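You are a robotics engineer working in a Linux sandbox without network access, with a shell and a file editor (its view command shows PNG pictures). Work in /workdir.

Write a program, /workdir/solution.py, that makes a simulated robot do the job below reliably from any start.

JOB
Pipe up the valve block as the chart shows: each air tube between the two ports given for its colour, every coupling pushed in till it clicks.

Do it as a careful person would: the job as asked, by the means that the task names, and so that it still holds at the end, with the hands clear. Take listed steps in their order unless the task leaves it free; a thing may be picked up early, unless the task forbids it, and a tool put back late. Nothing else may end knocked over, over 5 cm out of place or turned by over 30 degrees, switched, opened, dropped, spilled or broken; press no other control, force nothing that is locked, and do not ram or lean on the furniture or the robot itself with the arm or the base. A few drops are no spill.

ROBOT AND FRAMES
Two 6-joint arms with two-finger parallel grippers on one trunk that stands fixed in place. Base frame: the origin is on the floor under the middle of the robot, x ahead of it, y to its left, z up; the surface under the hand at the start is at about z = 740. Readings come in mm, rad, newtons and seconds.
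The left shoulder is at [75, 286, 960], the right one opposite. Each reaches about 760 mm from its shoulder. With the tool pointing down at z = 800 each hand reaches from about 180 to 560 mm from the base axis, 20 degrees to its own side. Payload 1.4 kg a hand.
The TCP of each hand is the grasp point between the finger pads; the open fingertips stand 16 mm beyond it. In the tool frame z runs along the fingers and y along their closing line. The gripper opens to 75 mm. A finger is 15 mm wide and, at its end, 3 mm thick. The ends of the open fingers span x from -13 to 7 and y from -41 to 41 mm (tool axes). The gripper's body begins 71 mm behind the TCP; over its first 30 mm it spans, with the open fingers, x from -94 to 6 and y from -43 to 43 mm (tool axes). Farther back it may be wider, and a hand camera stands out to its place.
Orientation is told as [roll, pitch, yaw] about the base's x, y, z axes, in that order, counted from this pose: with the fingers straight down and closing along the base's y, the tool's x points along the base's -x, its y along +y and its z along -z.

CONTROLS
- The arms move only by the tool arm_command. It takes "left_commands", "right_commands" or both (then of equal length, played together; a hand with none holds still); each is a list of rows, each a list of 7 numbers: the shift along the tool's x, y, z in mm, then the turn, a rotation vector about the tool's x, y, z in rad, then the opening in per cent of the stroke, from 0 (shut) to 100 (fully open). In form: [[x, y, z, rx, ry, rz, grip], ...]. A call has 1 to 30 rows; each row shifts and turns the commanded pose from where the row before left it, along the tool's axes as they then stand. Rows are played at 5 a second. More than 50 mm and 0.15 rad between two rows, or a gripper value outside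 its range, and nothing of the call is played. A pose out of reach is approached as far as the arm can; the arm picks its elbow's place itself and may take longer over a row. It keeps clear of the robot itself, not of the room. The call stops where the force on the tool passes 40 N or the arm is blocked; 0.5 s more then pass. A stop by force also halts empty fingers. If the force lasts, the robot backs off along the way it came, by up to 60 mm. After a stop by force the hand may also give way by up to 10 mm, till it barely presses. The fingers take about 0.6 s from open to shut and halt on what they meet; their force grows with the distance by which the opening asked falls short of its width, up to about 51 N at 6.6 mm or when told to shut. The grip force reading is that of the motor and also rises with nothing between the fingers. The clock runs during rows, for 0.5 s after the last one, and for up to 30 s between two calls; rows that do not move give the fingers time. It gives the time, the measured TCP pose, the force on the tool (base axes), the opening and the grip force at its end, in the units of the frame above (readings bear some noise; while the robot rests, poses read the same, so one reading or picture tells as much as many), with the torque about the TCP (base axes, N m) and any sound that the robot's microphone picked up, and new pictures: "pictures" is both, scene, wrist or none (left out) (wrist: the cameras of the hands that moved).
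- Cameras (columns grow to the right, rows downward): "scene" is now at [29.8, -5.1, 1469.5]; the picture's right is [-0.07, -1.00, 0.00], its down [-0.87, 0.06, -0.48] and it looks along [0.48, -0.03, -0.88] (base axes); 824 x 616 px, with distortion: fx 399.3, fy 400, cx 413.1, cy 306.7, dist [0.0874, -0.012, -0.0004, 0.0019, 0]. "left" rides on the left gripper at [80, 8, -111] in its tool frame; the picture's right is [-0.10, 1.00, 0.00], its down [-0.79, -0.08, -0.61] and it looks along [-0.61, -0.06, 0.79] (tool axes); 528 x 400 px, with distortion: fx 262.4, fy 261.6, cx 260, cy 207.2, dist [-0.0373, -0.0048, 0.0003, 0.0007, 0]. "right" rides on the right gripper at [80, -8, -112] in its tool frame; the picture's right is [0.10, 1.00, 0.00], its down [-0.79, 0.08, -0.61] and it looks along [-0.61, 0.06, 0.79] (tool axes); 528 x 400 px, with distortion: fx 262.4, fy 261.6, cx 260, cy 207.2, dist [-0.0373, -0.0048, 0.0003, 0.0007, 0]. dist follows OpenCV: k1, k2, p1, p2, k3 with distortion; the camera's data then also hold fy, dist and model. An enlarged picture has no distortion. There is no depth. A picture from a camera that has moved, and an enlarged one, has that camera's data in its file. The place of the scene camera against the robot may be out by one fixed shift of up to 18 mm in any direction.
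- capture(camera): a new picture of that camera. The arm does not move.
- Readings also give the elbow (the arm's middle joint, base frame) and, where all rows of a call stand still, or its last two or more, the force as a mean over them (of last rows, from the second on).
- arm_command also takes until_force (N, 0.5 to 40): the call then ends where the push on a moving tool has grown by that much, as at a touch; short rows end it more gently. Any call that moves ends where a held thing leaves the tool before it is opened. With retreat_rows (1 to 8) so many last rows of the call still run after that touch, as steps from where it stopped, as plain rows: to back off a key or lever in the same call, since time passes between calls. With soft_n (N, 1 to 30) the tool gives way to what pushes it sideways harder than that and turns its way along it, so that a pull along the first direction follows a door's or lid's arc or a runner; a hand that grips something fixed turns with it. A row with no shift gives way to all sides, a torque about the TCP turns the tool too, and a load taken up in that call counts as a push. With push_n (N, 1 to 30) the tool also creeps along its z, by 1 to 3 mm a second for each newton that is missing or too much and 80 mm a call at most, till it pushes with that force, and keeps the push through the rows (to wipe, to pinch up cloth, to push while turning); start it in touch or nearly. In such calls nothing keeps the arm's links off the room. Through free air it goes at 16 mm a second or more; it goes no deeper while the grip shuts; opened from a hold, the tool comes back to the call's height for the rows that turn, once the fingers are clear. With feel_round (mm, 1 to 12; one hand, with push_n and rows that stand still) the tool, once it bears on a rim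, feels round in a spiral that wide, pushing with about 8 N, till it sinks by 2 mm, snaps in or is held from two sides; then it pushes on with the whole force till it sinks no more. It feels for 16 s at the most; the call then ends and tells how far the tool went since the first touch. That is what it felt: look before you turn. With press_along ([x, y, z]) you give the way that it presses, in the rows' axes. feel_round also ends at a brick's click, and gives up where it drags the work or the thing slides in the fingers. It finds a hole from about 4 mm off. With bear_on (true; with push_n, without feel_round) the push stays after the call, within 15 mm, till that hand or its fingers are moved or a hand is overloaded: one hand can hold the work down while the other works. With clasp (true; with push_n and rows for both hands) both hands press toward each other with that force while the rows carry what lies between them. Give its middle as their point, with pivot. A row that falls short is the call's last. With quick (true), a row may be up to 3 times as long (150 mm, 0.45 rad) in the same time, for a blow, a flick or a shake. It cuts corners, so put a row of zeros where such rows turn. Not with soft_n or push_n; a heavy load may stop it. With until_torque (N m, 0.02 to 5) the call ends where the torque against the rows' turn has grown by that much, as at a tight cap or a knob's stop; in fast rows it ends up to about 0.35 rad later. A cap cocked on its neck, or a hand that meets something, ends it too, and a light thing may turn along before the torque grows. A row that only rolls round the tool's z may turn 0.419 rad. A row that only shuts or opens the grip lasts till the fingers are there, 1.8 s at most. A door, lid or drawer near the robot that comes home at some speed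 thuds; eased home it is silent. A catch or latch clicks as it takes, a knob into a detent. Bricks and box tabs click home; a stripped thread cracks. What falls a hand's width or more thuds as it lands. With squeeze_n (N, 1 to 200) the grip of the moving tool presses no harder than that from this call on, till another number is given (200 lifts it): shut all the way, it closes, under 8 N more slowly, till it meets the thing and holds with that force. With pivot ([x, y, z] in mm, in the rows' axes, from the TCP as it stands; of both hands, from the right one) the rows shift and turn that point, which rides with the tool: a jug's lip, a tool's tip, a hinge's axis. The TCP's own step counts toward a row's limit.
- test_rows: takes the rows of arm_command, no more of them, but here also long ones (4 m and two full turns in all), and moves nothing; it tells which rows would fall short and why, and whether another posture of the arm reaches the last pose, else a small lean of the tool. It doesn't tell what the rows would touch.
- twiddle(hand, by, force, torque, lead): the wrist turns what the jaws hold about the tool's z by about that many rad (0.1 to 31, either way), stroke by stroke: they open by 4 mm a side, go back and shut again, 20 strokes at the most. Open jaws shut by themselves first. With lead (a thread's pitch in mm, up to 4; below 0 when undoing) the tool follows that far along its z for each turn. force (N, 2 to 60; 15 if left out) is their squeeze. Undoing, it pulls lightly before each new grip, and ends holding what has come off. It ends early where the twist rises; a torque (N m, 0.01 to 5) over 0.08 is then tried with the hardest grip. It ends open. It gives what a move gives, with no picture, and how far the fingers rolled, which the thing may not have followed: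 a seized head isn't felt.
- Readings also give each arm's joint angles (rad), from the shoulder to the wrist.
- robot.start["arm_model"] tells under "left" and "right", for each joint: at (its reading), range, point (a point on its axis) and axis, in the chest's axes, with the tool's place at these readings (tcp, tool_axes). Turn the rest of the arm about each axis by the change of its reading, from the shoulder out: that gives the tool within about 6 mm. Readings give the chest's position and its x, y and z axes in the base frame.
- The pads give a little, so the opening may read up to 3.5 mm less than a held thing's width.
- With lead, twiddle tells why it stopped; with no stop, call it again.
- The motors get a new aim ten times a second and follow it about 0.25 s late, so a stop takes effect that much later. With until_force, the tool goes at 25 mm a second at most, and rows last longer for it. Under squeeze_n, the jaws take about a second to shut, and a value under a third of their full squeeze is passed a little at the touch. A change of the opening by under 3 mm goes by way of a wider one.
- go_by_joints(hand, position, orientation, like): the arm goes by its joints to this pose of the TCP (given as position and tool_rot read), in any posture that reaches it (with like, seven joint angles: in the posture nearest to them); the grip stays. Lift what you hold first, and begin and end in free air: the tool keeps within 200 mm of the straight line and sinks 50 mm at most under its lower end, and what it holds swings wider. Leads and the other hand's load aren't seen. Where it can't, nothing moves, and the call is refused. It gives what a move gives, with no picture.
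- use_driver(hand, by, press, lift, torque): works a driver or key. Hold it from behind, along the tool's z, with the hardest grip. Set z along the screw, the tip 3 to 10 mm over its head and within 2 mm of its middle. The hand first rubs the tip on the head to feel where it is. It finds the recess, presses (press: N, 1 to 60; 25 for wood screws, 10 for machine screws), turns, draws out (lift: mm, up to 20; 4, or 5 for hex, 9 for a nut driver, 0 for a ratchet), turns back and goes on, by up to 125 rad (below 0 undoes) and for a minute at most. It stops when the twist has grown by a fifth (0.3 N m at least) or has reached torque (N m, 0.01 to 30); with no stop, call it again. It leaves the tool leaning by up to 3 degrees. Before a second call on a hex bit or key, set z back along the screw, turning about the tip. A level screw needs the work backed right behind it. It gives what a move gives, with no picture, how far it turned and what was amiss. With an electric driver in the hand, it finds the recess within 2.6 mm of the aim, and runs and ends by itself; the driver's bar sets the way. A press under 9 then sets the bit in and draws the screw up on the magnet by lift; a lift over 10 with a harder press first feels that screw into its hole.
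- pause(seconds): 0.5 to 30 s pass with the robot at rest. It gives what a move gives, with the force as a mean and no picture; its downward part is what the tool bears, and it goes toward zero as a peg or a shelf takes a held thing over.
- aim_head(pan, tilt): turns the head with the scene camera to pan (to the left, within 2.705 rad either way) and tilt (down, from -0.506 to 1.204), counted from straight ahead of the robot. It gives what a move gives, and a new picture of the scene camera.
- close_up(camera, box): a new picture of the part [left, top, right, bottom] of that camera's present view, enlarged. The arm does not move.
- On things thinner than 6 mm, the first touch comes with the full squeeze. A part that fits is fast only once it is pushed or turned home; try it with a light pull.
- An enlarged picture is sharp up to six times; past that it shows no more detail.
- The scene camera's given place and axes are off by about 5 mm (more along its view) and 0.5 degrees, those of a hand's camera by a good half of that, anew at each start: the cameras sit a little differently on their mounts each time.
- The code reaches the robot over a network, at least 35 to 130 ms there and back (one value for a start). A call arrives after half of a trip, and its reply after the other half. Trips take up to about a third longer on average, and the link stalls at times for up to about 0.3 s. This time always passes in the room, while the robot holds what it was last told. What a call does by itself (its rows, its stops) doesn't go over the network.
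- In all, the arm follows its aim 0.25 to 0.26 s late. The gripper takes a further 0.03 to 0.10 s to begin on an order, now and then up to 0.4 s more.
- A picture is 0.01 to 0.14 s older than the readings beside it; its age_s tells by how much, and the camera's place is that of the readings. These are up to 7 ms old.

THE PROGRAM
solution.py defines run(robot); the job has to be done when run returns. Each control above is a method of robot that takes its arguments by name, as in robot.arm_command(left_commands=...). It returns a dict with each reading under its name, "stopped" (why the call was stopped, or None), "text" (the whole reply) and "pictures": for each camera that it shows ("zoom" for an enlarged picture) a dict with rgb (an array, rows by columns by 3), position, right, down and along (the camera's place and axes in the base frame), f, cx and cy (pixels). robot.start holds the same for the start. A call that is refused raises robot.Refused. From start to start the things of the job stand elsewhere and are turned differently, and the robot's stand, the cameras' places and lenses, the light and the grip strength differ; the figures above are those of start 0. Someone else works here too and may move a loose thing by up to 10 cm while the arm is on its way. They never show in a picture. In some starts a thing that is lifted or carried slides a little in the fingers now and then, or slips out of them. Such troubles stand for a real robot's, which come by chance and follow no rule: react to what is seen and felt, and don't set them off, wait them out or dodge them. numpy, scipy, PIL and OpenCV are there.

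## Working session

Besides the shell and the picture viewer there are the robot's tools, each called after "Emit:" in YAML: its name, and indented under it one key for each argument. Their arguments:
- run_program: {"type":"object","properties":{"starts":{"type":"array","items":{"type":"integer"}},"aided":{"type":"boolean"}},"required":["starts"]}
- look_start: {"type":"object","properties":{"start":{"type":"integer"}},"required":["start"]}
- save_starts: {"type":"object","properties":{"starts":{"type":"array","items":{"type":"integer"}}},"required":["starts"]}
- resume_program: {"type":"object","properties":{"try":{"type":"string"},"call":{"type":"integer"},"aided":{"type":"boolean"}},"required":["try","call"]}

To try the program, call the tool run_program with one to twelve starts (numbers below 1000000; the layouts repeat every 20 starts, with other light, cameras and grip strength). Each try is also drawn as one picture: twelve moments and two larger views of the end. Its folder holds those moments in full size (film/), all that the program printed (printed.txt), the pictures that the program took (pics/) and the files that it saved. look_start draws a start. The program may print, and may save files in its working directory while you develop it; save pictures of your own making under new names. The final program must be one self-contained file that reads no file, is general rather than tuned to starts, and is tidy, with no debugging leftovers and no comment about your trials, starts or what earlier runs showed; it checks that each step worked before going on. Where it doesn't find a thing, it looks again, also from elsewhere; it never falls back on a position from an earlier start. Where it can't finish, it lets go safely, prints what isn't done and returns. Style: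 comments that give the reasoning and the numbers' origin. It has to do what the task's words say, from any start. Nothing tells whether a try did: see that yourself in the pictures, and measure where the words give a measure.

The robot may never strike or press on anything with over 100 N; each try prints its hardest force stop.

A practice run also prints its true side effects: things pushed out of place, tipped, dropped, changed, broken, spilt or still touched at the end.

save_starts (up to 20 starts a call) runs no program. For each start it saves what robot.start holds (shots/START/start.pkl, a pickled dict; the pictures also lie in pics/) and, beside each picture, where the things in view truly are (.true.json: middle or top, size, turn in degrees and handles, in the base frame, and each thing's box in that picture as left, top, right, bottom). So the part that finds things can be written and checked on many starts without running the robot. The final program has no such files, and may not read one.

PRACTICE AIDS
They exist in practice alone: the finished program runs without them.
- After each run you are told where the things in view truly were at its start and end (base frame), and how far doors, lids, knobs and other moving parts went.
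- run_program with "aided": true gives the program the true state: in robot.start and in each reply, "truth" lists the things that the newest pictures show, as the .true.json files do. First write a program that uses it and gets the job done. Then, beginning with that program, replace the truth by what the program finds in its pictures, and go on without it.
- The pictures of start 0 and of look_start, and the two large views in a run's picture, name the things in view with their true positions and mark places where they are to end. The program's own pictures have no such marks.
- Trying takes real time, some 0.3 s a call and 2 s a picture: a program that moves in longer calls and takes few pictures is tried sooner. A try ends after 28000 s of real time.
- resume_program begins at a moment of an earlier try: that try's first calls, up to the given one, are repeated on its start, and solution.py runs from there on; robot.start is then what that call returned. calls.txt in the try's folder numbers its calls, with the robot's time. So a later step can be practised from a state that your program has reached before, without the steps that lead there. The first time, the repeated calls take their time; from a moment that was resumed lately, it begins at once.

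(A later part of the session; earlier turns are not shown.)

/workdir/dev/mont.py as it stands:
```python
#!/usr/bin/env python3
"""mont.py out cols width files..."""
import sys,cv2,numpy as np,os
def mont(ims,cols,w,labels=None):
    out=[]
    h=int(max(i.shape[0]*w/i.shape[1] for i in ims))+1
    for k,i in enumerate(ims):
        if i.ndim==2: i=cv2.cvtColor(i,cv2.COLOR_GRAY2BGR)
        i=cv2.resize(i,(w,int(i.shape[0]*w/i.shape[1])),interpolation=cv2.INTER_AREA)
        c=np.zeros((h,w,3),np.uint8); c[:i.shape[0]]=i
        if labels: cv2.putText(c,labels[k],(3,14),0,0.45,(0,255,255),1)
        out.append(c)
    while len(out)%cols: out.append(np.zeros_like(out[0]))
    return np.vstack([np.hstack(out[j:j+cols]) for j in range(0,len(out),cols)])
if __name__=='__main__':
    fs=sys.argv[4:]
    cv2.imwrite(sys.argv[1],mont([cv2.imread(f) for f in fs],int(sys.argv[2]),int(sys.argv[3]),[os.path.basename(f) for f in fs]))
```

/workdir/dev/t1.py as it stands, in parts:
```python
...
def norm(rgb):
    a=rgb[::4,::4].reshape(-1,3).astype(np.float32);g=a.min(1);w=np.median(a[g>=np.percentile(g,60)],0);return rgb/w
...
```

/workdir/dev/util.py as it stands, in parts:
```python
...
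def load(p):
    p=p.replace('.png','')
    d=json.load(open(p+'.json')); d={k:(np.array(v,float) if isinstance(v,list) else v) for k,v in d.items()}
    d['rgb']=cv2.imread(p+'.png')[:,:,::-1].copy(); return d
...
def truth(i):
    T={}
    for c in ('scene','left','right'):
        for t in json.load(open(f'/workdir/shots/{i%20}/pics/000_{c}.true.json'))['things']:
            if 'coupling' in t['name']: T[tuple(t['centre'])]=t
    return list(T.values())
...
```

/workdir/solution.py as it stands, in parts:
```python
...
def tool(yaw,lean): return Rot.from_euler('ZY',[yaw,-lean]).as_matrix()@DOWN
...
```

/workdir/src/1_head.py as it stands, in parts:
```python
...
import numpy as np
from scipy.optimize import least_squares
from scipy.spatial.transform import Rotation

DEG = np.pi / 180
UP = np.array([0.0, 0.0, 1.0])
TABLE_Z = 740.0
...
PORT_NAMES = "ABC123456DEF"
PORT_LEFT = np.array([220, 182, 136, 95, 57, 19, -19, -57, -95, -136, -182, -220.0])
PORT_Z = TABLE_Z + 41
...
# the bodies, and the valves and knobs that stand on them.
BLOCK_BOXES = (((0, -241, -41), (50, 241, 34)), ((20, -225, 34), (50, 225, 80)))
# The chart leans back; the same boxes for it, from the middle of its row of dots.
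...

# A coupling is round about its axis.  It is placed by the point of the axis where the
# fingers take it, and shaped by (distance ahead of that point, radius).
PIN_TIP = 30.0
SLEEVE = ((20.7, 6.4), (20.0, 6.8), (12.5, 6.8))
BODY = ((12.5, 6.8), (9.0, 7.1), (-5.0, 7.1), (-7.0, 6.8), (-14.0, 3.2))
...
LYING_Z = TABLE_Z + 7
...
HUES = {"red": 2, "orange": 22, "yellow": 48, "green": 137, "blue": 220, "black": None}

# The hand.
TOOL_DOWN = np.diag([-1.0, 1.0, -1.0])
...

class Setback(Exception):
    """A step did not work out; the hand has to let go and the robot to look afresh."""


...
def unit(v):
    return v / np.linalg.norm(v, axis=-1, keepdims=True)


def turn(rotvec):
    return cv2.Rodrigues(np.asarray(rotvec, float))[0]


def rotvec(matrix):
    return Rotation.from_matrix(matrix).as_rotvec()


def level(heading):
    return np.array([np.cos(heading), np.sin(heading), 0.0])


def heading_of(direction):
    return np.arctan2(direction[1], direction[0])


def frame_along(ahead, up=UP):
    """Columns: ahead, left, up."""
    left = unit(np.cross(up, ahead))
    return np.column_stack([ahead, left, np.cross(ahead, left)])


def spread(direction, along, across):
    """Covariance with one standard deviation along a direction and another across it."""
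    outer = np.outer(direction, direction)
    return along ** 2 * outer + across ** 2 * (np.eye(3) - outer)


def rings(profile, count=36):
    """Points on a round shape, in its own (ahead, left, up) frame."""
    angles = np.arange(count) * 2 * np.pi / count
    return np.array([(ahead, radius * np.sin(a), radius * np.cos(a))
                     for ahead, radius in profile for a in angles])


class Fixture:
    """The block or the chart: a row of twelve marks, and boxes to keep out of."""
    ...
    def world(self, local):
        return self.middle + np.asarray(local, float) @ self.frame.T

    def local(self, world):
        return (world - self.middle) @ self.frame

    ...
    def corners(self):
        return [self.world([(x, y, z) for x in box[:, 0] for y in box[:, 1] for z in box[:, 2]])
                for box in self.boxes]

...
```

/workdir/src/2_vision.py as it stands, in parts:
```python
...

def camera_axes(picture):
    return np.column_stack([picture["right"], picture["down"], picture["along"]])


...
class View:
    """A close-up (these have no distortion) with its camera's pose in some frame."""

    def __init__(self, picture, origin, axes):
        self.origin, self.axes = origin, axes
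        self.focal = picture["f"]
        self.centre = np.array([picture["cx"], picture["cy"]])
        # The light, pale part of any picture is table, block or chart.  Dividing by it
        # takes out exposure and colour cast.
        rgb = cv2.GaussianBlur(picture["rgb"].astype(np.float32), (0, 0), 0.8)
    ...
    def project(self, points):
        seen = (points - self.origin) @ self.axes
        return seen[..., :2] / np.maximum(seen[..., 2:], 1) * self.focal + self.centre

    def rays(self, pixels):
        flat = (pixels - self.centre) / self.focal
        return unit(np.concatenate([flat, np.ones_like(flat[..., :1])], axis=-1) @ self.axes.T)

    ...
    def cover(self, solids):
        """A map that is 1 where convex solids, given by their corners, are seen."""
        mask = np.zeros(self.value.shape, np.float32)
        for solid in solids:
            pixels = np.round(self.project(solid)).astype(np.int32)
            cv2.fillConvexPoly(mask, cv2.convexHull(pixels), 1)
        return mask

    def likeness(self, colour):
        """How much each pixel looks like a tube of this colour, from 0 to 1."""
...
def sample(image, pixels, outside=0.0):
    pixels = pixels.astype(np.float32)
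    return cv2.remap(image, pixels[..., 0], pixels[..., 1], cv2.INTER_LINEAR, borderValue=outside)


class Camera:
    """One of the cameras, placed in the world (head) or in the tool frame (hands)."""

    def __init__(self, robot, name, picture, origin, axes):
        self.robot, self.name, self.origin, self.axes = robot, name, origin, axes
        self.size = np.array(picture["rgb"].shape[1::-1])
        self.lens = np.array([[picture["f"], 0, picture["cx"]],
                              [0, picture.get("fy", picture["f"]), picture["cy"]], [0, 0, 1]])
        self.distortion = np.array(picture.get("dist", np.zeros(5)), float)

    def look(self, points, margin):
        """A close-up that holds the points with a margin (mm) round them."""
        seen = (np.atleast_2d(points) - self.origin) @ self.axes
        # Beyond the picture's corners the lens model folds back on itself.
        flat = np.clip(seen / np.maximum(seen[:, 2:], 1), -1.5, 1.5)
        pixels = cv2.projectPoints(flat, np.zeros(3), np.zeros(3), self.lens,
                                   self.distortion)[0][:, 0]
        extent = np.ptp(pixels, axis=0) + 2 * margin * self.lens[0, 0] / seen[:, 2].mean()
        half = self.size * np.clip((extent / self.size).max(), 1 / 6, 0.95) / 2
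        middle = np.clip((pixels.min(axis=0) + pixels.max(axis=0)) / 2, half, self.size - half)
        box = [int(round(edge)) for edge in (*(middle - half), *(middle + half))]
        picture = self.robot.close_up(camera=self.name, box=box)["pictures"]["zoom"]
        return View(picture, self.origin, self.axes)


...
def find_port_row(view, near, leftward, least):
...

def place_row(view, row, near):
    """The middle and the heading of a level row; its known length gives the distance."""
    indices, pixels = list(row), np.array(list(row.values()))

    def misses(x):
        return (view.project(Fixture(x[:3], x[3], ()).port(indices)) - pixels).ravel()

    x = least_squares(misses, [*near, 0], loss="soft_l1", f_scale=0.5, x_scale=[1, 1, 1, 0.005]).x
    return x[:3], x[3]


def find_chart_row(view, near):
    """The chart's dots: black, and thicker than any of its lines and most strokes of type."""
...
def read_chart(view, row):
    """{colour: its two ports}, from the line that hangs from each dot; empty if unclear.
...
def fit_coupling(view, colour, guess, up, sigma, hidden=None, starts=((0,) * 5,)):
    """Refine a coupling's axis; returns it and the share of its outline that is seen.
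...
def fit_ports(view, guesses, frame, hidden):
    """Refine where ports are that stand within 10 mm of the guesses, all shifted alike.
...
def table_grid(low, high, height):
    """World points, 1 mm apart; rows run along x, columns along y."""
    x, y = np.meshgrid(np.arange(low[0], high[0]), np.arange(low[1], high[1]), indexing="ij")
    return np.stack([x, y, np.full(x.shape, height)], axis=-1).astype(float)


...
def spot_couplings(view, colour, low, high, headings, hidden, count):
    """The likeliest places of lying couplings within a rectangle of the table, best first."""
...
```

Emit:
run_program:
  starts: [1,2]

```text
start 1: the program ran to its end; ended at 81 s after 72 calls; force stops 0; side effects: none; picture: runs/014_start1/film.png
truly, at the start (base frame, mm): blue air tube middle [449.0, 384.0, 743.0]; blue coupling middle [438.0, 290.0, 747.0], turned -172.0 degrees; blue coupling middle [487.0, 298.0, 747.0], turned -172.0 degrees; black air tube middle [625.0, 369.0, 743.0]; black coupling middle [625.0, 275.0, 747.0], turned -164.0 degrees; black coupling middle [673.0, 289.0, 747.0], turned -164.0 degrees; yellow air tube middle [461.0, -430.0, 743.0]; yellow coupling middle [431.0, -340.0, 747.0], turned 3.0 degrees; yellow coupling middle [481.0, -338.0, 747.0], turned 3.0 degrees; green air tube middle [382.0, 263.0, 743.0]; green coupling middle [374.0, 169.0, 747.0], turned -169.0 degrees; green coupling middle [423.0, 179.0, 747.0], turned -169.0 degrees; red air tube middle [324.0, -298.0, 743.0]; red coupling middle [323.0, -204.0, 747.0], turned -14.0 degrees; red coupling middle [372.0, -217.0, 747.0], turned -14.0 degrees; orange air tube middle [605.0, -384.0, 743.0]
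truly, at the end (base frame, mm): blue air tube middle [449.0, 384.0, 743.0]; blue coupling middle [438.0, 290.0, 747.0], turned -172.0 degrees; blue coupling middle [487.0, 298.0, 747.0], turned -172.0 degrees; black air tube middle [625.0, 369.0, 743.0]; black coupling middle [625.0, 275.0, 747.0], turned -164.0 degrees; black coupling middle [673.0, 289.0, 747.0], turned -164.0 degrees; yellow air tube middle [461.0, -430.0, 743.0]; yellow coupling middle [431.0, -340.0, 747.0], turned 3.0 degrees; yellow coupling middle [481.0, -338.0, 747.0], turned 3.0 degrees; green air tube middle [382.0, 263.0, 743.0]; green coupling middle [374.0, 169.0, 747.0], turned -169.0 degrees; green coupling middle [423.0, 179.0, 747.0], turned -169.0 degrees; red air tube middle [324.0, -298.0, 743.0]; red coupling middle [323.0, -204.0, 747.0], turned -14.0 degrees; red coupling middle [372.0, -217.0, 747.0], turned -14.0 degrees; orange air tube middle [605.0, -384.0, 743.0]

start 2: the program ran to its end; ended at 77 s after 72 calls; force stops 0; side effects: none; picture: runs/014_start2/film.png
truly, at the start (base frame, mm): blue air tube middle [510.0, 413.0, 743.0]; blue coupling middle [490.0, 321.0, 747.0], turned -177.0 degrees; blue coupling middle [540.0, 323.0, 747.0], turned -177.0 degrees; black air tube middle [682.0, 340.0, 743.0]; yellow air tube middle [518.0, -313.0, 743.0]; yellow coupling middle [467.0, -233.0, 747.0], turned 17.0 degrees; yellow coupling middle [515.0, -219.0, 747.0], turned 17.0 degrees; green air tube middle [447.0, 311.0, 743.0]; green coupling middle [404.0, 227.0, 747.0], turned 168.0 degrees; green coupling middle [453.0, 217.0, 747.0], turned 168.0 degrees; red air tube middle [364.0, -332.0, 743.0]; red coupling middle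 [345.0, -241.0, 747.0], turned -3.0 degrees; red coupling middle [395.0, -243.0, 747.0], turned -3.0 degrees; orange air tube middle [600.0, -405.0, 743.0]; orange coupling middle [576.0, -313.0, 747.0], turned -1.0 degrees; orange coupling middle [626.0, -314.0, 747.0], turned -1.0 degrees
truly, at the end (base frame, mm): blue air tube middle [510.0, 413.0, 743.0]; blue coupling middle [490.0, 321.0, 747.0], turned -177.0 degrees; blue coupling middle [540.0, 323.0, 747.0], turned -177.0 degrees; black air tube middle [682.0, 340.0, 743.0]; black coupling middle [610.0, 279.0, 747.0], turned 146.0 degrees; black coupling middle [652.0, 252.0, 747.0], turned 146.0 degrees; yellow air tube middle [518.0, -313.0, 743.0]; yellow coupling middle [467.0, -233.0, 747.0], turned 17.0 degrees; yellow coupling middle [515.0, -219.0, 747.0], turned 17.0 degrees; green air tube middle [447.0, 311.0, 743.0]; green coupling middle [404.0, 227.0, 747.0], turned 168.0 degrees; green coupling middle [453.0, 217.0, 747.0], turned 168.0 degrees; red air tube middle [364.0, -332.0, 743.0]; red coupling middle [345.0, -241.0, 747.0], turned -3.0 degrees; red coupling middle [395.0, -243.0, 747.0], turned -3.0 degrees; orange air tube middle [600.0, -405.0, 743.0]
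```

```bash
cd /workdir; cat > /tmp/f.py <<'E'
import pickle,numpy as np,cv2
np.set_printoptions(precision=1,suppress=True,linewidth=170)
im=np.full((900,1500,3),255,'uint8')
for r,s in enumerate((1,2)):
    L=pickle.load(open(f'runs/014_start{s}/fric.pkl','rb'))
    qc=np.array([l[0] for l in L])*1e3;qm=np.array([l[1] for l in L])*1e3
    e=qm-qc;d=qc[1:]-qm[:-1];e1=e[1:]
    for nm,sl in (('fast',slice(0,13)),('hold',slice(13,27))):
        out=[]
        for j in range(6):
            k=np.abs(d[sl,j])>8;A=np.c_[np.ones(k.sum()),-np.sign(d[sl,j][k])];x=np.linalg.lstsq(A,e1[sl,j][k],rcond=None)[0];out.append([*x,np.std(A@x-e1[sl,j][k])])
        print(s,nm,np.array(out).T)
    for j in range(6):
        ox,oy=j*250+125,r*450+110
        cv2.line(im,(ox-120,oy),(ox+120,oy),(200,200,200));cv2.line(im,(ox,oy-100),(ox,oy+100),(200,200,200))
        for i in range(27): cv2.circle(im,(int(ox+d[i,j]*2),int(oy-e1[i,j]*8)),2,(0,0,255) if i<13 else (255,0,0),-1)
        oy+=220;cv2.line(im,(ox-120,oy),(ox+120,oy),(200,200,200))
        cv2.polylines(im,[np.c_[ox-120+np.arange(41)*6,oy-e[28:,j]*8].astype('int32')],False,(0,0,0))
cv2.imwrite('/tmp/a.png',im)
E
python /tmp/f.py
```

```text
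1 fast [[-0.6 -0.6  0.2  2.3 -1.3 -0.3]
 [ 3.1  4.3  2.7  1.6  3.8  1.9]
 [ 1.2  1.   2.   3.   2.7  1.9]]
1 hold [[-1.1 -1.7  0.8  2.3 -0.3  0.2]
 [ 1.9  4.   0.9  4.4  3.   2.5]
 [ 1.3  1.3  3.3  3.9  2.3  2.2]]
2 fast [[-1.3  0.4 -0.4  2.8 -3.2  0.6]
 [ 2.2  4.3  2.3  4.7  3.6  0.9]
 [ 2.1  2.1  3.1  1.5  2.1  2. ]]
2 hold [[ 0.7  0.3 -0.3  0.9  1.9  1.5]
 [ 2.5  4.3  0.7  5.2  3.1  3.4]
 [ 1.5  2.5  2.5  4.2  2.1  2.4]]
```

View /tmp/a.png

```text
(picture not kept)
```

```bash
cd /workdir; python - <<'E'
import re
s=open('src/1_head.py').read()
s=s.replace('''from scipy.optimize import least_squares
''','''from scipy.optimize import least_squares
from scipy.spatial import cKDTree
''')
a=s.index('BLOCK_BOXES =');b=s.index('# A coupling is round')
s=s[:a]+'''BLOCK_BOXES = (((0, -241, -41), (50, 241, 34)), ((20, -232, 34), (48, 232, 58)),
               ((22, -150, 58), (48, 150, 80)))
# The chart draws the row at a smaller scale.  It is 420 by 300 and leans back by 30
# degrees; its boxes count from the middle of its row of dots.
CHART_SCALE = 0.82
CHART_BOXES = (((-112, -217, -184), (60, 217, -130)), ((-80, -217, -130), (60, 217, -40)),
               ((-28, -217, -40), (60, 217, 85)))

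'''+s[b:]
a=s.index('# The hand.');b=s.index('class Setback')
s=s[:a]+'''# A coupling's or a port's place and direction.  As a goal for a hand it also tells how far
# the hand is rolled about that direction, which is how it gains reach.
Axis = namedtuple("Axis", "point ahead roll", defaults=[0.0])
Pose = namedtuple("Pose", "position axes")


'''+s[b:]
s=s.replace('''def spread(''','''def shifted(axis, ahead=0.0, up=0.0):
    return axis._replace(point=axis.point + ahead * axis.ahead + up * UP)


def to_world(pose, points):
    return pose.position + np.asarray(points, float) @ pose.axes.T


def to_local(pose, points):
    return (points - pose.position) @ pose.axes


def spread(''')
open('src/1_head.py','w').write(s)

s=open('src/2_vision.py').read()
a=s.index('class Camera:');b=s.index('        # Beyond the picture')
s=s[:a]+'''class Camera:
    """One of the cameras, with its lens."""

    def __init__(self, robot, name):
        picture = robot.start["pictures"].get(name) or robot.capture(camera=name)["pictures"][name]
        self.robot, self.name, self.first_picture = robot, name, picture
        self.size = np.array(picture["rgb"].shape[1::-1])
        self.lens = np.array([[picture["f"], 0, picture["cx"]],
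                              [0, picture.get("fy", picture["f"]), picture["cy"]], [0, 0, 1]])
        self.distortion = np.array(picture.get("dist", np.zeros(5)), float)

    def look(self, pose, points, margin):
        """A close-up, from the camera's pose, of points with a margin (mm) round them."""
        seen = to_local(pose, np.atleast_2d(points))
'''+s[b:]
s=s.replace("return View(picture, self.origin, self.axes)","return View(picture, *pose)")
s=s.replace('''def camera_axes(picture):
    return np.column_stack([picture["right"], picture["down"], picture["along"]])
''','''def camera_pose(picture):
    axes = np.column_stack([picture["right"], picture["down"], picture["along"]])
    return Pose(np.array(picture["position"], float), turn(rotvec(axes)))
''')
s=s.replace("with its camera's pose in some frame.","with its camera's pose in the world.")
s=s.replace('''def place_row(view, row, near):''','''def place_row(view, row, near, scale):''')
s=s.replace('''        return (view.project(Fixture(x[:3], x[3], ()).port(indices)) - pixels).ravel()
''','''        marks = x[:3] + np.outer(scale * PORT_LEFT[indices], level(x[3] + np.pi / 2))
        return (view.project(marks) - pixels).ravel()
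''')
open('src/2_vision.py','w').write(s)
E
cat > src/3_arm.py <<'E'

# ---------------------------------------------------------------- arms

TOOL_DOWN = np.diag([-1.0, 1.0, -1.0])
STROKE = 75.0
FINGERTIP = np.array([6.0, 1.7, 16.0])  # its corner in the tool frame; y counts from the pad
# A finger is a wedge whose front edge stands 47 degrees off the tool's z.  At this lean
# that edge clears the block's top edge with the coupling home, and the camera the table.
LEAN = 40 * DEG
HAND_AHEAD, _, HAND_UP = turn([0, -LEAN, 0]) @ TOOL_DOWN
# The fingertips reach this far past a coupling's axis, which leaves them 2 mm over the table.
GRIP_DEPTH = 5.0
GRIP = Axis(FINGERTIP * [1, 0, 1] + GRIP_DEPTH * HAND_UP, HAND_AHEAD)
JOINTS = [0, 1, 3, 4, 5, 6]  # the third of the seven readings stands for no joint
# N mm for each rad that a joint falls short of its aim, from how the arm yields to a push.
JOINT_STIFFNESS = np.array([80, 80, 80, 10, 10, 10]) * 1e3


def finger_solids(gap, margin=0.0):
    """The corners of the convex pieces of both fingers, in the tool frame."""
    # Sections as (z, front edge's x, thickness); the rear edge is straight at x = 7.
    sections = ((16 + margin, -6, 3.4), (-8, -31, 11), (-50, -76, 27), (-71, -98, 27))
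    return [np.array([(x, side * y, z) for z, front, thickness in pair
                      for x in (front - margin, 7 + margin)
                      for y in (gap / 2 - margin, gap / 2 + thickness + margin)])
            for side in (-1, 1) for pair in zip(sections, sections[1:])]


def hand_points(gap):
    """Points that fill the fingers, the gripper's body and the camera, in the tool frame."""
    boxes = (((-94, 6), (-50, 50), (-71, -120)), ((10, 98), (-26, 26), (-94, -130)))
    solids = finger_solids(gap) + [np.array([(x, y, z) for z in zs for x in xs for y in ys])
                                   for xs, ys, zs in boxes]
    blend = np.linspace([1, 0], [0, 1], 7)
    return np.vstack([np.einsum("ai,bj,ck,ijkd->abcd", blend, blend, blend,
                                solid.reshape(2, 2, 2, 3)).reshape(-1, 3) for solid in solids])


class Chain:
    """An arm's kinematics as its readings have them."""

    def __init__(self, start, side):
        model = {key: np.array(value) for key, value in start["arm_model"][side].items()}
        chest = Pose(np.array(start["chest position"]), np.array(start["chest axes"]).T)
        self.at = model["at"][JOINTS]
        self.points = to_world(chest, model["point"][JOINTS])
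        self.axes = unit(model["axis"][JOINTS] @ chest.axes.T)
        self.tool = Pose(to_world(chest, model["tcp"]),
                         turn(rotvec(chest.axes @ model["tool_axes"].T)))
        self.lowest, self.highest = model["range"][JOINTS].T + [[0.04], [-0.04]]
        self.highest[2] -= 0.15  # a quite straight elbow cannot be steered

    def forward(self, joints):
        """The tool's pose, and how it shifts and turns with each joint."""
        rotation, shift = np.eye(3), np.zeros(3)
        axes, points = [], []
        for axis, point, angle in zip(self.axes, self.points, joints - self.at):
            axes.append(rotation @ axis)
            points.append(rotation @ point + shift)
            rotation = rotation @ turn(axis * angle)
            shift = points[-1] - rotation @ point
        pose = Pose(rotation @ self.tool.position + shift, rotation @ self.tool.axes)
        return pose, np.hstack([np.cross(axes, pose.position - points), axes]).T

    def solve(self, pose, joints=None):
        """The joint angles for a pose, elbow up and whatever their limits, or None."""
        if joints is None:
            wrist = to_world(pose, (-44, 0, -166))
            bearing = heading_of(wrist - self.points[0])
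            heading = heading_of(pose.axes @ HAND_AHEAD)
            roll = (bearing - heading + np.pi) % (2 * np.pi) - np.pi
            way = self.axes[0, 2]  # the two arms count their turns in opposite ways
            joints = np.array([way * bearing, 0.5, 1.5, 0.6, np.pi / 2, way * roll])
        for _ in range(20):
            reached, slopes = self.forward(joints)
            miss = np.append(pose.position - reached.position, rotvec(pose.axes @ reached.axes.T))
            step = np.linalg.lstsq(slopes, miss, rcond=None)[0]
            joints = joints + step / max(1, np.abs(step).max() / 0.4)
            if np.abs(step).max() < 1e-3:
                return joints
        return None


class Misreading:
    """Learns how the hand truly lies against its reading (a Kalman filter).

    The error is taken to be made of the joints' zero points, a shift of the world, a shift
    of the tool, and a rest (play and sag) that holds only near where it was last seen.
    """

    REST = np.array([2.5] * 3 + [0.8 * DEG] * 3)

    def __init__(self):
        sigma = np.concatenate([np.array([0.7, 1, 1, 2.5, 2.5, 2.5]) * DEG, [8] * 6, self.REST])
        self.state, self.covariance = np.zeros(18), np.diag(sigma ** 2)
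        self.last_joints = np.zeros(6)

    @staticmethod
    def effects(read, slopes):
        shifts = np.vstack([np.hstack([np.eye(3), read.axes]), np.zeros((3, 6))])
        return np.hstack([slopes, shifts, np.eye(6)])

    def error(self, read, slopes):
        error = self.effects(read, slopes) @ self.state
        return error[:3], turn(error[3:])

    def true_pose(self, read, slopes):
        shift, rotation = self.error(read, slopes)
        return Pose(read.position + shift, rotation @ read.axes)

    def learn(self, joints, read, slopes, sightings):
        """sightings: (point in the tool frame, the same in the world, covariance)."""
        keep = np.exp(-np.linalg.norm(joints - self.last_joints) / 0.8)
        fade = np.append(np.ones(12), np.full(6, keep))
        covariance = self.covariance * np.outer(fade, fade)
        covariance[12:, 12:] += np.diag((1.02 - keep ** 2) * self.REST ** 2)
        prior, prior_weight = self.state * fade, np.linalg.inv(covariance)
        effects = self.effects(read, slopes)
        for _ in range(3):  # the turns are too large for one linear step
            pose = self.true_pose(read, slopes)
            weight, pull = prior_weight.copy(), prior_weight @ (prior - self.state)
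            for seen, known, noise in sightings:
                moves = effects[:3] + np.cross(effects[3:].T, pose.axes @ seen).T
                weight += moves.T @ np.linalg.solve(noise, moves)
                pull += moves.T @ np.linalg.solve(noise, known - to_world(pose, seen))
            self.state = self.state + np.linalg.solve(weight, pull)
        self.covariance, self.last_joints = np.linalg.inv(weight), joints


class Arm:
    """An arm with its hand and camera.  Its goals tell where the held coupling is to be."""

    def __init__(self, robot, side):
        self.robot, self.side = robot, side
        self.outward = 1 if side == "left" else -1
        self.chain = Chain(robot.start, side)
        self.misreading = Misreading()
        self.take_readings(robot.start)
        self.aim = self.read  # the commanded pose, from which rows count
        self.lag = np.zeros(6)  # how far friction and weight keep the joints from their aim
        self.opening = STROKE
        self.held = GRIP  # in the tool frame
        self.camera = Camera(robot, side)
        eye = camera_pose(self.camera.first_picture)
        self.mount = Pose(to_local(self.read, eye.position), self.read.axes.T @ eye.axes)

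    def take_readings(self, reply):
        rotation = Rotation.from_euler("xyz", reply[f"{self.side}_tool_rot"]).as_matrix()
        self.read = Pose(np.array(reply[f"{self.side}_position"]), rotation @ TOOL_DOWN)
        # The pose is read more finely than the angles, so these are worked back from it.
        rough = np.array(reply[f"{self.side}_joint angles"])[JOINTS]
        fine = self.chain.solve(self.read, rough)
        self.joints = rough if fine is None else fine
        self.gap = reply[f"{self.side}_finger_gap"]

    @property
    def pose(self):
        return self.misreading.true_pose(*self.chain.forward(self.joints))

    @property
    def place(self):
        """The goal at which the hand now stands."""
        pose = self.pose
        ahead = pose.axes @ self.held.ahead
        _, left, up = pose.axes[:, 1] @ frame_along(ahead)
        return Axis(to_world(pose, self.held.point), ahead, np.arctan2(up, left))

    def pose_for(self, goal):
        axes = (frame_along(goal.ahead) @ turn([goal.roll, 0, 0])
                @ frame_along(self.held.ahead, HAND_UP).T)
        return Pose(goal.point - axes @ self.held.point, axes)

    def joints_for(self, goal, spare=0.0):
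        """The readings at which the hand is truly at a goal; None if it is out of reach."""
        pose = self.pose_for(goal)
        joints = self.chain.solve(pose)
        # The error depends on the posture, which in turn depends a little on the error.
        for _ in range(3):
            near = self.joints if joints is None else joints
            shift, rotation = self.misreading.error(*self.chain.forward(near))
            joints = self.chain.solve(Pose(pose.position - shift, rotation.T @ pose.axes), joints)
            if joints is None:
                return None
        room = np.minimum(joints - self.chain.lowest, self.chain.highest - joints)
        # Near full stretch the elbow turns much for a little reach.
        return joints if (room >= spare * np.array([1, 1, 3, 1, 1, 1])).all() else None

    def reaches(self, *goals):
        """Whether goals are in reach with enough to spare for corrections."""
        return all(self.joints_for(goal, 0.08) is not None for goal in goals)

    def play(self, postures):
        """Aim at one posture in each row; returns what was heard."""
        rows = []
        for joints in postures:
            pose = self.chain.forward(joints)[0]
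            shift, twist = pose.position - self.aim.position, rotvec(self.aim.axes.T @ pose.axes)
            parts = 1 + int(max(np.linalg.norm(shift) / 49, np.linalg.norm(twist) / 0.147))
            for part in range(parts):
                step = shift @ self.aim.axes @ turn(twist * part / parts)
                rows.append([*(np.append(step, twist) / parts).tolist(),
                             100 * self.opening / STROKE])
            self.aim = pose
        heard = ""
        for first in range(0, len(rows), 30):
            reply = self.robot.arm_command(**{f"{self.side}_commands": rows[first:first + 30]})
            self.take_readings(reply)
            heard += str(reply.get("heard") or "")
            if reply["stopped"]:
                self.aim = self.read  # a stop takes the command back to where the hand is
                raise Setback(f"the {self.side} arm stopped: {reply['stopped']}")
        return heard

    def move(self, *goals, speed=150.0):
        """Go through goals by the joints, easing in and out; speed is the mean, in mm/s."""
        postures = [self.joints_for(goal) for goal in goals]
        if any(joints is None for joints in postures):
            raise Setback(f"out of the {self.side} arm's reach")
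        first = self.chain.solve(self.aim, self.joints)
        postures = np.array([self.joints if first is None else first,
                             *(np.array(postures) + self.lag)])
        # A turn counts by how far it swings the camera, 140 mm from the fingers.
        legs = [np.linalg.norm(self.chain.forward((a + b) / 2)[1] @ (b - a) * np.repeat([1, 140], 3))
                for a, b in zip(postures, postures[1:])]
        run = np.append(0, np.cumsum(legs))
        count = 1 + int(run[-1] / speed * 5)
        eased = run[-1] * (1 - np.cos(np.pi * np.arange(1, count + 1) / count)) / 2
        self.play(np.column_stack([np.interp(eased, run, angles) for angles in postures.T]))

    def settle(self, goal, tolerance, ahead=0.0, speed=60.0):
        """Go to a goal and make up for friction till a point so far ahead is on it."""
        self.move(goal, speed=speed)
        joints = self.joints_for(goal)
        for _ in range(10):
            miss = shifted(goal, ahead).point - shifted(self.place, ahead).point
            miss = np.linalg.norm(miss @ frame_along(goal.ahead) * [0.5, 1, 1])
            if miss < tolerance:
                return
            self.lag = np.clip(self.lag + 0.7 * (joints - self.joints), -0.04, 0.04)
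            self.play([joints + self.lag])
        if miss > tolerance + 2:
            self.lag = np.zeros(6)
            raise Setback(f"something is in the {self.side} hand's way")

    def set_opening(self, opening):
        self.opening = opening
        self.play([self.chain.solve(self.aim, self.joints)] * 3)

    def press(self, goal, forces):
        """Push along a goal's axis with one force in each row; returns what was heard.

        The wrist is much softer than the arm, so aiming straight past the port would cock
        the coupling.  Each joint is aimed past by just what its share of the push needs.
        """
        joints = self.joints_for(goal)
        if joints is None:
            raise Setback(f"out of the {self.side} arm's reach")
        lever = goal.point - self.pose_for(goal).position
        torques = np.append(goal.ahead, np.cross(lever, goal.ahead)) @ self.chain.forward(joints)[1]
        return self.play([joints + self.lag + force * torques / JOINT_STIFFNESS for force in forces])

    def look(self, points, margin):
        """A close-up, and a map of what the fingers hide in it."""
        pose = self.pose
        eye = Pose(to_world(pose, self.mount.position), pose.axes @ self.mount.axes)
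        view = self.camera.look(eye, points, margin)
        return view, view.cover(to_world(pose, solid) for solid in finger_solids(self.gap, 0.3))

    def learn(self, view, pairs):
        """Correct the hand's pose by points of a view: (where seen, where it is known to be)."""
        pose = self.pose
        sightings = [(to_local(pose, seen), known, spread(unit(seen - view.origin), 4.0, 0.25))
                     for seen, known in pairs]
        self.misreading.learn(self.joints, *self.chain.forward(self.joints), sightings)

    def fingertips(self):
        half = self.gap / 2 + FINGERTIP[1]
        return np.array([(FINGERTIP[0], side * half, FINGERTIP[2]) for side in (-1, 1)])

    def locate_camera(self, views):
        """Find the camera's place on the hand by the fingertips; tells whether that worked.

        The views differ only in what is behind the fingers, which are dark in all of them.
        """
        view = views[-1]
        view.origin, view.axes = self.mount
        dark = np.max([each.value for each in views], axis=0) < 0.58
        dark = cv2.morphologyEx(dark.astype(np.uint8), cv2.MORPH_OPEN, np.ones((5, 5)))
        _, labels, stats, _ = cv2.connectedComponentsWithStats(dark)
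        tips, found = self.fingertips(), []
        scale = view.scale(tips[0])
        pixels = np.argwhere(dark & (stats[labels, cv2.CC_STAT_AREA] > 40 * scale ** 2))[:, ::-1]
        for tip in tips:
            near = pixels[np.linalg.norm(pixels - view.project(tip), axis=1) < 12 * scale]
            if not len(near):
                return False
            out = near @ unit(view.project(tip * [1, 0, 1] + [1, 0, 0]) - view.project(tip * [1, 0, 1]))
            found.append(near[out > out.max() - 0.25 * scale].mean(axis=0))
        fit = least_squares(lambda shift: (view.project(tips - shift) - found).ravel() / scale,
                            np.zeros(3))
        if np.abs(fit.fun).max() > 0.8 or np.linalg.norm(fit.x) > 11:
            return False
        self.mount = Pose(self.mount.position + fit.x, self.mount.axes)
        return True

E
cat > src/4_job.py <<'E'

# ---------------------------------------------------------------- the job

NEAR_EDGE = 250.0  # the table's front edge, in x
TRAVEL_Z = TABLE_Z + 160  # the fingertips pass over the block's knobs
# A coupling hangs 300 mm under the held one; this leaves it over the plugged tubes.
HANG_Z = TABLE_Z + 365
HANG_PITCH = 20 * DEG  # so high up, the wrist cannot bend down any farther
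HOVER = 60.0
# 6 mm to spare on either side of a coupling, and still clear of one in the next port.
APPROACH_GAP = 26.0
HELD_GAP = (10.0, 15.5)  # a body of 14 mm, less what the pads give
ROLLS = np.array([0, 7, -7, 14, -14, 21, -21, 28, -28]) * DEG


class Job:
    def __init__(self, robot):
        self.robot = robot
        self.arms = [Arm(robot, "left"), Arm(robot, "right")]
        self.head = Camera(robot, "scene")
        self.head_pose, self.head_error = None, np.zeros(3)
        self.block = self.chart = None
        self.wanted = {}  # colour: its two ports
        self.plugged = set()  # ports

    # ------------------------------------------------------------ getting ready

    def aim_head(self, pan=0.0, tilt=1.0):
        self.robot.aim_head(pan=pan, tilt=tilt)
        self.head_pose = camera_pose(self.robot.capture(camera="scene")["pictures"]["scene"])

    def look(self, points, margin):
        pose = Pose(self.head_pose.position + self.head_error, self.head_pose.axes)
        return self.head.look(pose, np.array(points, float), margin)

    def parking(self, arm):
        """Fingers down beside the table's front corner, out of the head camera's way."""
        return Axis(np.array([250.0, 470 * arm.outward, 990]), turn([0, LEAN, 0])[:, 0])

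    def find_fixtures(self):
        across = np.array([0, 320.0, 0])
        for pan, tilt, ahead in ((0, 1.0, 510), (0.15, 0.95, 430), (-0.15, 0.9, 600), (0, 0.85, 510)):
            self.aim_head(pan, tilt)
            near = np.array([ahead, 0, PORT_Z])
            view = self.look([near - across, near + across], 0)
            row = find_port_row(view, near, unit(across), 10)
            if not row:
                continue
            middle, heading = place_row(view, row, near, 1)
            # The camera's place is least sure along its view; the row's height settles that.
            lift = (PORT_Z - middle[2]) * UP
            self.head_error += lift
            self.block = Fixture(middle + lift, heading, BLOCK_BOXES)
            near = self.block.world((260, 0, 140))
            view = self.look([near - across, near + across], 70)
            row = find_chart_row(view, near)
            self.wanted = read_chart(view, row) if row else {}
            if self.wanted:
                self.chart = Fixture(*place_row(view, row, near, CHART_SCALE), CHART_BOXES)
                return
        raise Setback("the block or its chart was not found")

    def calibrate(self, arm):
        """Find the camera's place on the hand, then the hand's errors by the row of ports."""
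        views = []
        for step in range(6):
            parking = self.parking(arm)
            arm.move(parking._replace(point=parking.point + step * np.array([10, -45 * arm.outward, 0])))
            views.append(arm.look(to_world(arm.pose, arm.fingertips()), 14)[0])
            if len(views) >= 3 and arm.locate_camera(views):
                break
        else:
            raise Setback(f"the {arm.side} camera does not see its fingers")
        learnt = 0
        for left, heading in ((60, 0), (170, -25), (40, 20), (110, 0), (20, 0), (120, -15)):
            goal = Axis(self.block.world((-105, left * arm.outward, 125)),
                        turn(heading * arm.outward * DEG * UP) @ self.block.inward)
            arm.move(goal)
            aimed = left * arm.outward + 235 * np.tan(heading * arm.outward * DEG)
            near = self.block.world((0, aimed, 0))
            view, _ = arm.look([near - 190 * self.block.left, near + 190 * self.block.left], 0)
            row = find_port_row(view, near, self.block.left, 7)
            if row:
                ports = self.block.port(list(row))
                distances = np.linalg.norm(ports - view.origin, axis=1, keepdims=True)
                seen = view.origin + view.rays(np.array(list(row.values()))) * distances
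                arm.learn(view, zip(seen, ports), along=50.0, across=0.8)
                learnt += 1
            if learnt == 3:
                return
        if not learnt:
            raise Setback(f"the {arm.side} camera does not find the ports")

    # ------------------------------------------------------------ planning

    def plug_boxes(self):
        return [np.array([(-37, PORT_LEFT[port] - 8, -8), (0, PORT_LEFT[port] + 8, 8)])
                for port in self.plugged]

    def obstacles(self):
        plugs = Fixture(self.block.middle, heading_of(self.block.inward), self.plug_boxes())
        return self.block.corners() + self.chart.corners() + plugs.corners()

    def clearance(self, arm, goal, gap):
        points = to_world(arm.pose_for(goal), hand_points(gap))
        return min(self.block.clearance(points, self.plug_boxes()), self.chart.clearance(points))

    def survey(self, colour):
        """The loose couplings of a tube, and a tree of the points where other tubes lie."""
        ports = self.wanted[colour]
        count = len(set(ports) - self.plugged)
        middle = self.block.port(ports)[:, 1].mean()
        outward = np.sign(middle - self.block.middle[1])
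        first = middle + (140 * outward if count == 2 else 0)
        found, clutter = [], [np.zeros((1, 2))]
        for centre in (first, 380 * outward, -250 * outward):
            low, high = (NEAR_EDGE, centre - 310), (760, centre + 310)
            view = self.look([(*low, TABLE_Z), (*high, TABLE_Z), (low[0], high[1], TABLE_Z)], 0)
            hidden = view.cover(self.obstacles())
            grid = table_grid(low, high, LYING_Z)[::2, ::2]
            others = np.max([view.likeness(other) for other in HUES if other != colour], axis=0)
            clutter.append(grid[sample(others * (1 - hidden), view.project(grid)) > 0.5][:, :2])
            for score, spot in spot_couplings(view, colour, low, high, np.arange(36) * 10 * DEG,
                                              hidden, count + 1):
                coupling, share = fit_coupling(view, colour, spot, UP, (3, 3, 0.3, 0.02, 0.2))
                if score > 0.42 and all(np.linalg.norm(coupling.point - other.point) > 12
                                        for _, other in found):
                    found.append((score + share, coupling))
            if len(found) >= count:
                break
        found.sort(key=lambda item: -item[0])
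        return [coupling for _, coupling in found[:count]], cKDTree(np.vstack(clutter))

    def plan_grip(self, arm, coupling):
        """The least rolled grip that the arm reaches with room for the hand, or None."""
        for roll in ROLLS:
            grip = coupling._replace(roll=roll)
            if (min(self.clearance(arm, shifted(grip, up=up), APPROACH_GAP) for up in (0, HOVER)) > 6
                    and arm.reaches(grip, shifted(grip, up=HOVER))):
                return grip
        return None

    def plan_port(self, arm, port):
        """The goal with the pin's tip at a port's mouth, or None if it is out of reach."""
        for roll in ROLLS[:5]:
            mouth = shifted(Axis(self.block.port(port), self.block.inward, roll), -PIN_TIP)
            if arm.reaches(shifted(mouth, 15), shifted(mouth, -55, 45)):
                return mouth
        return None

    def plan_spot(self, first, second, clutter):
        """Where to lay the free end while the first is plugged, and how bad that spot is."""
        side = np.sign(PORT_LEFT[second] - PORT_LEFT[first])
        depth, aside = np.mgrid[80:161:10, 70:201:10].reshape(2, -1)
        spots = self.block.world(np.column_stack([-depth, PORT_LEFT[first] + side * aside,
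                                                  np.full(len(depth), LYING_Z - PORT_Z)]))
        room = np.min([clutter.query((spots + along * self.block.inward)[:, :2])[0]
                       for along in (-20, 0, 20)], axis=0)
        span = abs(PORT_LEFT[second] - PORT_LEFT[first])
        cost = (np.maximum(50 - room, 0) ** 2 / 25 + 0.1 * np.hypot(2 * (depth - 100), aside - min(span, 130))
                + np.maximum(NEAR_EDGE + 100 - spots[:, 0], 0))
        return spots[cost.argmin()], cost.min()

    def plan(self, colour, couplings, clutter):
        """The best (arm, grip, port, spot for the free end), or None."""
        ports = [port for port in self.wanted[colour] if port not in self.plugged]
        options = []
        for port in ports:
            spot, spot_cost = None, 0
            if len(ports) == 2:
                spot, spot_cost = self.plan_spot(port, sum(ports) - port, clutter)
            for arm in self.arms:
                mouth = self.plan_port(arm, port)
                for coupling in couplings if mouth else ():
                    grip = self.plan_grip(arm, coupling)
                    if not grip:
                        continue
                    cost = spot_cost + 2 * (abs(grip.roll) + abs(mouth.roll)) / DEG
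                    cost += 3 * max(25 - clutter.query(coupling.point[:2])[0], 0)
                    cost += 0.05 * np.linalg.norm(coupling.point - arm.chain.points[0])
                    # The tube is bent to a U; it stays untwisted if its left end goes left.
                    middle = np.mean([each.point for each in couplings], axis=0)
                    leftness = np.cross(coupling.ahead, coupling.point - middle)[2]
                    if leftness * (PORT_LEFT[port] - PORT_LEFT[ports].mean()) < 0:
                        cost += 100
                    options.append((cost, (arm, grip, port, spot)))
        return min(options, key=lambda option: option[0])[1] if options else None

    def within_reach(self, arm, goal):
        """A goal in free air, rolled and if need be drawn toward the shoulder to be reached."""
        home = arm.chain.points[0] + [330, 0, 0]
        for share in np.arange(0, 1.01, 0.1):
            point = goal.point + share * (home - goal.point) * [1, 1, 0]
            for roll in (goal.roll, *ROLLS[[0, 3, 4, 7, 8]]):
                if arm.reaches(Axis(point, goal.ahead, roll)):
                    return Axis(point, goal.ahead, roll)
        raise Setback(f"out of the {arm.side} arm's reach")

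    def overhead(self, arm, goal):
        return self.within_reach(arm, shifted(goal, up=max(TRAVEL_Z - goal.point[2], 0)))

    # ------------------------------------------------------------ picking up

    def sight(self, arm, colour, guess, window):
        """Find a lying coupling with the hand's camera, within a window (mm) of a guess."""
        view, fingers = arm.look(guess.point, window + 16)
        headings = heading_of(guess.ahead) + np.arange(-4, 5) * 6 * DEG
        spots = spot_couplings(view, colour, guess.point[:2] - window, guess.point[:2] + window,
                               headings, fingers, 2)
        fits = [fit_coupling(view, colour, start, UP, (6, 3, 4, 5 * DEG, 10 * DEG), fingers)
                for start in (guess, *(spot for _, spot in spots))]
        coupling, share = max(fits, key=lambda fit: fit[1] - np.linalg.norm(fit[0].point - guess.point) / 200)
        if share < 0.5:
            raise Setback(f"the {colour} coupling is not where it was seen")
        return coupling._replace(roll=guess.roll)

    def pick(self, arm, colour, grip):
        arm.opening = APPROACH_GAP
        arm.move(self.overhead(arm, grip), shifted(grip, up=HOVER), speed=200)
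        grip = self.sight(arm, colour, grip, 28)
        arm.settle(shifted(grip, up=20), 2.0)
        grip = self.sight(arm, colour, grip, 8)
        # Rolled, the lower of the open fingers would meet the table first.
        short = max((APPROACH_GAP / 2 + 2) * abs(np.sin(grip.roll)) - 1.5, 0)
        arm.settle(shifted(grip, up=short + 3), 1.0)
        arm.move(shifted(grip, up=short))
        arm.set_opening(0.0)
        self.check_hold(arm, colour)
        arm.move(shifted(grip, up=25), shifted(grip, up=HOVER), speed=80)
        self.check_hold(arm, colour)
        self.measure_hold(arm, colour, *arm.look(arm.place.point, 18))

    def check_hold(self, arm, colour):
        if not HELD_GAP[0] < arm.gap < HELD_GAP[1]:
            raise Setback(f"the {colour} coupling is not in the fingers")

    def measure_hold(self, arm, colour, view, fingers):
        """See how the coupling sits.  The pads keep it centred, but it may slide between them."""
        pose = arm.pose
        starts = [(0, 0, up, pitch * DEG, 0) for up, pitch in ((0, 0), (-2, 0), (2, 0), (0, 10), (0, -10))]
        seen, share = fit_coupling(view, colour, arm.place, pose.axes @ HAND_UP,
                                   (2.5, 0.3, 2, 5 * DEG, 0.7 * DEG), fingers, starts)
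        if share < 0.35:
            raise Setback(f"the {colour} coupling sits badly in the fingers")
        arm.held = Axis(to_local(pose, seen.point), seen.ahead @ pose.axes)

    def lay_free_end(self, arm, colour, spot, port):
        """Lift the whole tube clear and let its hanging end down on a spot."""
        def aloft(point, heading, height, pitch=HANG_PITCH):
            ahead = level(heading) * np.cos(pitch) + UP * np.sin(pitch)
            return self.within_reach(arm, Axis(np.append(point[:2], height), ahead))

        inward = heading_of(self.block.inward)
        side = np.sign((spot - self.block.port(port)) @ self.block.left)
        start = arm.place
        depth, left, _ = self.block.local(start.point)
        path = [self.overhead(arm, start)]
        if depth > -50:  # the hanging end has to go round the block's end
            left = np.sign(left) * max(abs(left), 290)
            path.append(aloft(self.block.world((min(depth, 0), left, 0)), heading_of(start.ahead), HANG_Z))
        path.append(aloft(self.block.world((min(depth, -70), left, 0)), heading_of(start.ahead), HANG_Z))
        arm.move(*path, speed=110)
        self.check_hold(arm, colour)
        over = spot + 55 * self.block.inward - 35 * side * self.block.left
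        arm.move(aloft(over, inward, HANG_Z), speed=80)
        self.check_hold(arm, colour)
        down = over - 45 * self.block.inward
        arm.move(aloft(over, inward, TABLE_Z + 300), aloft(down, inward, TABLE_Z + 220, HANG_PITCH / 2),
                 aloft(down, inward, TABLE_Z + 130, 0), speed=70)
        self.check_hold(arm, colour)

    # ------------------------------------------------------------ plugging

    def sight_ports(self, arm, colour, port, reach):
        """Look at the held coupling and at the free ports within reach (mm) of its own."""
        ports = [other for other in range(12) if other not in self.plugged
                 and abs(PORT_LEFT[other] - PORT_LEFT[port]) <= reach]
        view, fingers = arm.look([arm.place.point, *self.block.port(ports)], 18)
        self.check_hold(arm, colour)
        self.measure_hold(arm, colour, view, fingers)
        held = arm.place
        shell = held.point + 1.05 * rings(SLEEVE + BODY) @ frame_along(held.ahead).T
        hidden = np.maximum(fingers, view.cover([shell]))
        fits = fit_ports(view, self.block.port(ports), self.block.frame, hidden)
        pairs = [(seen, self.block.port(other)) for other, (seen, share) in zip(ports, fits) if share > 0.25]
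        if pairs:
            arm.learn(view, pairs)
        return bool(pairs)

    def plug(self, arm, colour, port):
        mouth = self.plan_port(arm, port)
        if not mouth:
            raise Setback(f"port {PORT_NAMES[port]} is out of reach")
        home = shifted(mouth, PIN_TIP - SLEEVE[0][0])
        for force in (22, 26, 28):
            # From above the row shows under the fingers; from in front the port between them.
            arm.move(shifted(mouth, -50, 45), speed=90)
            self.sight_ports(arm, colour, port, 90)
            arm.move(shifted(mouth, -40, 10), speed=90)
            for ahead, up in ((-22, -4), (-10, -6)):
                arm.settle(shifted(mouth, ahead, up), 1.5, PIN_TIP)
                seen = self.sight_ports(arm, colour, port, 50)
            if not seen:
                continue
            arm.settle(shifted(mouth, -3), 0.5, PIN_TIP)
            arm.move(shifted(mouth, 2), speed=10)
            arm.press(shifted(mouth, 4), (1, 2, 4, 6, 6))
            if (arm.place.point - mouth.point) @ mouth.ahead > 2.5:
                heard = arm.press(home, [*np.arange(force, 7, -4)[::-1], force, *np.arange(force - 5, 0, -5), 0])
                arm.press(home, (-2, -4, -6, -6))
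                if heard and (arm.place.point - mouth.point) @ mouth.ahead > 2:
                    arm.press(home, (-3, 0))
                    self.plugged.add(port)
                    return
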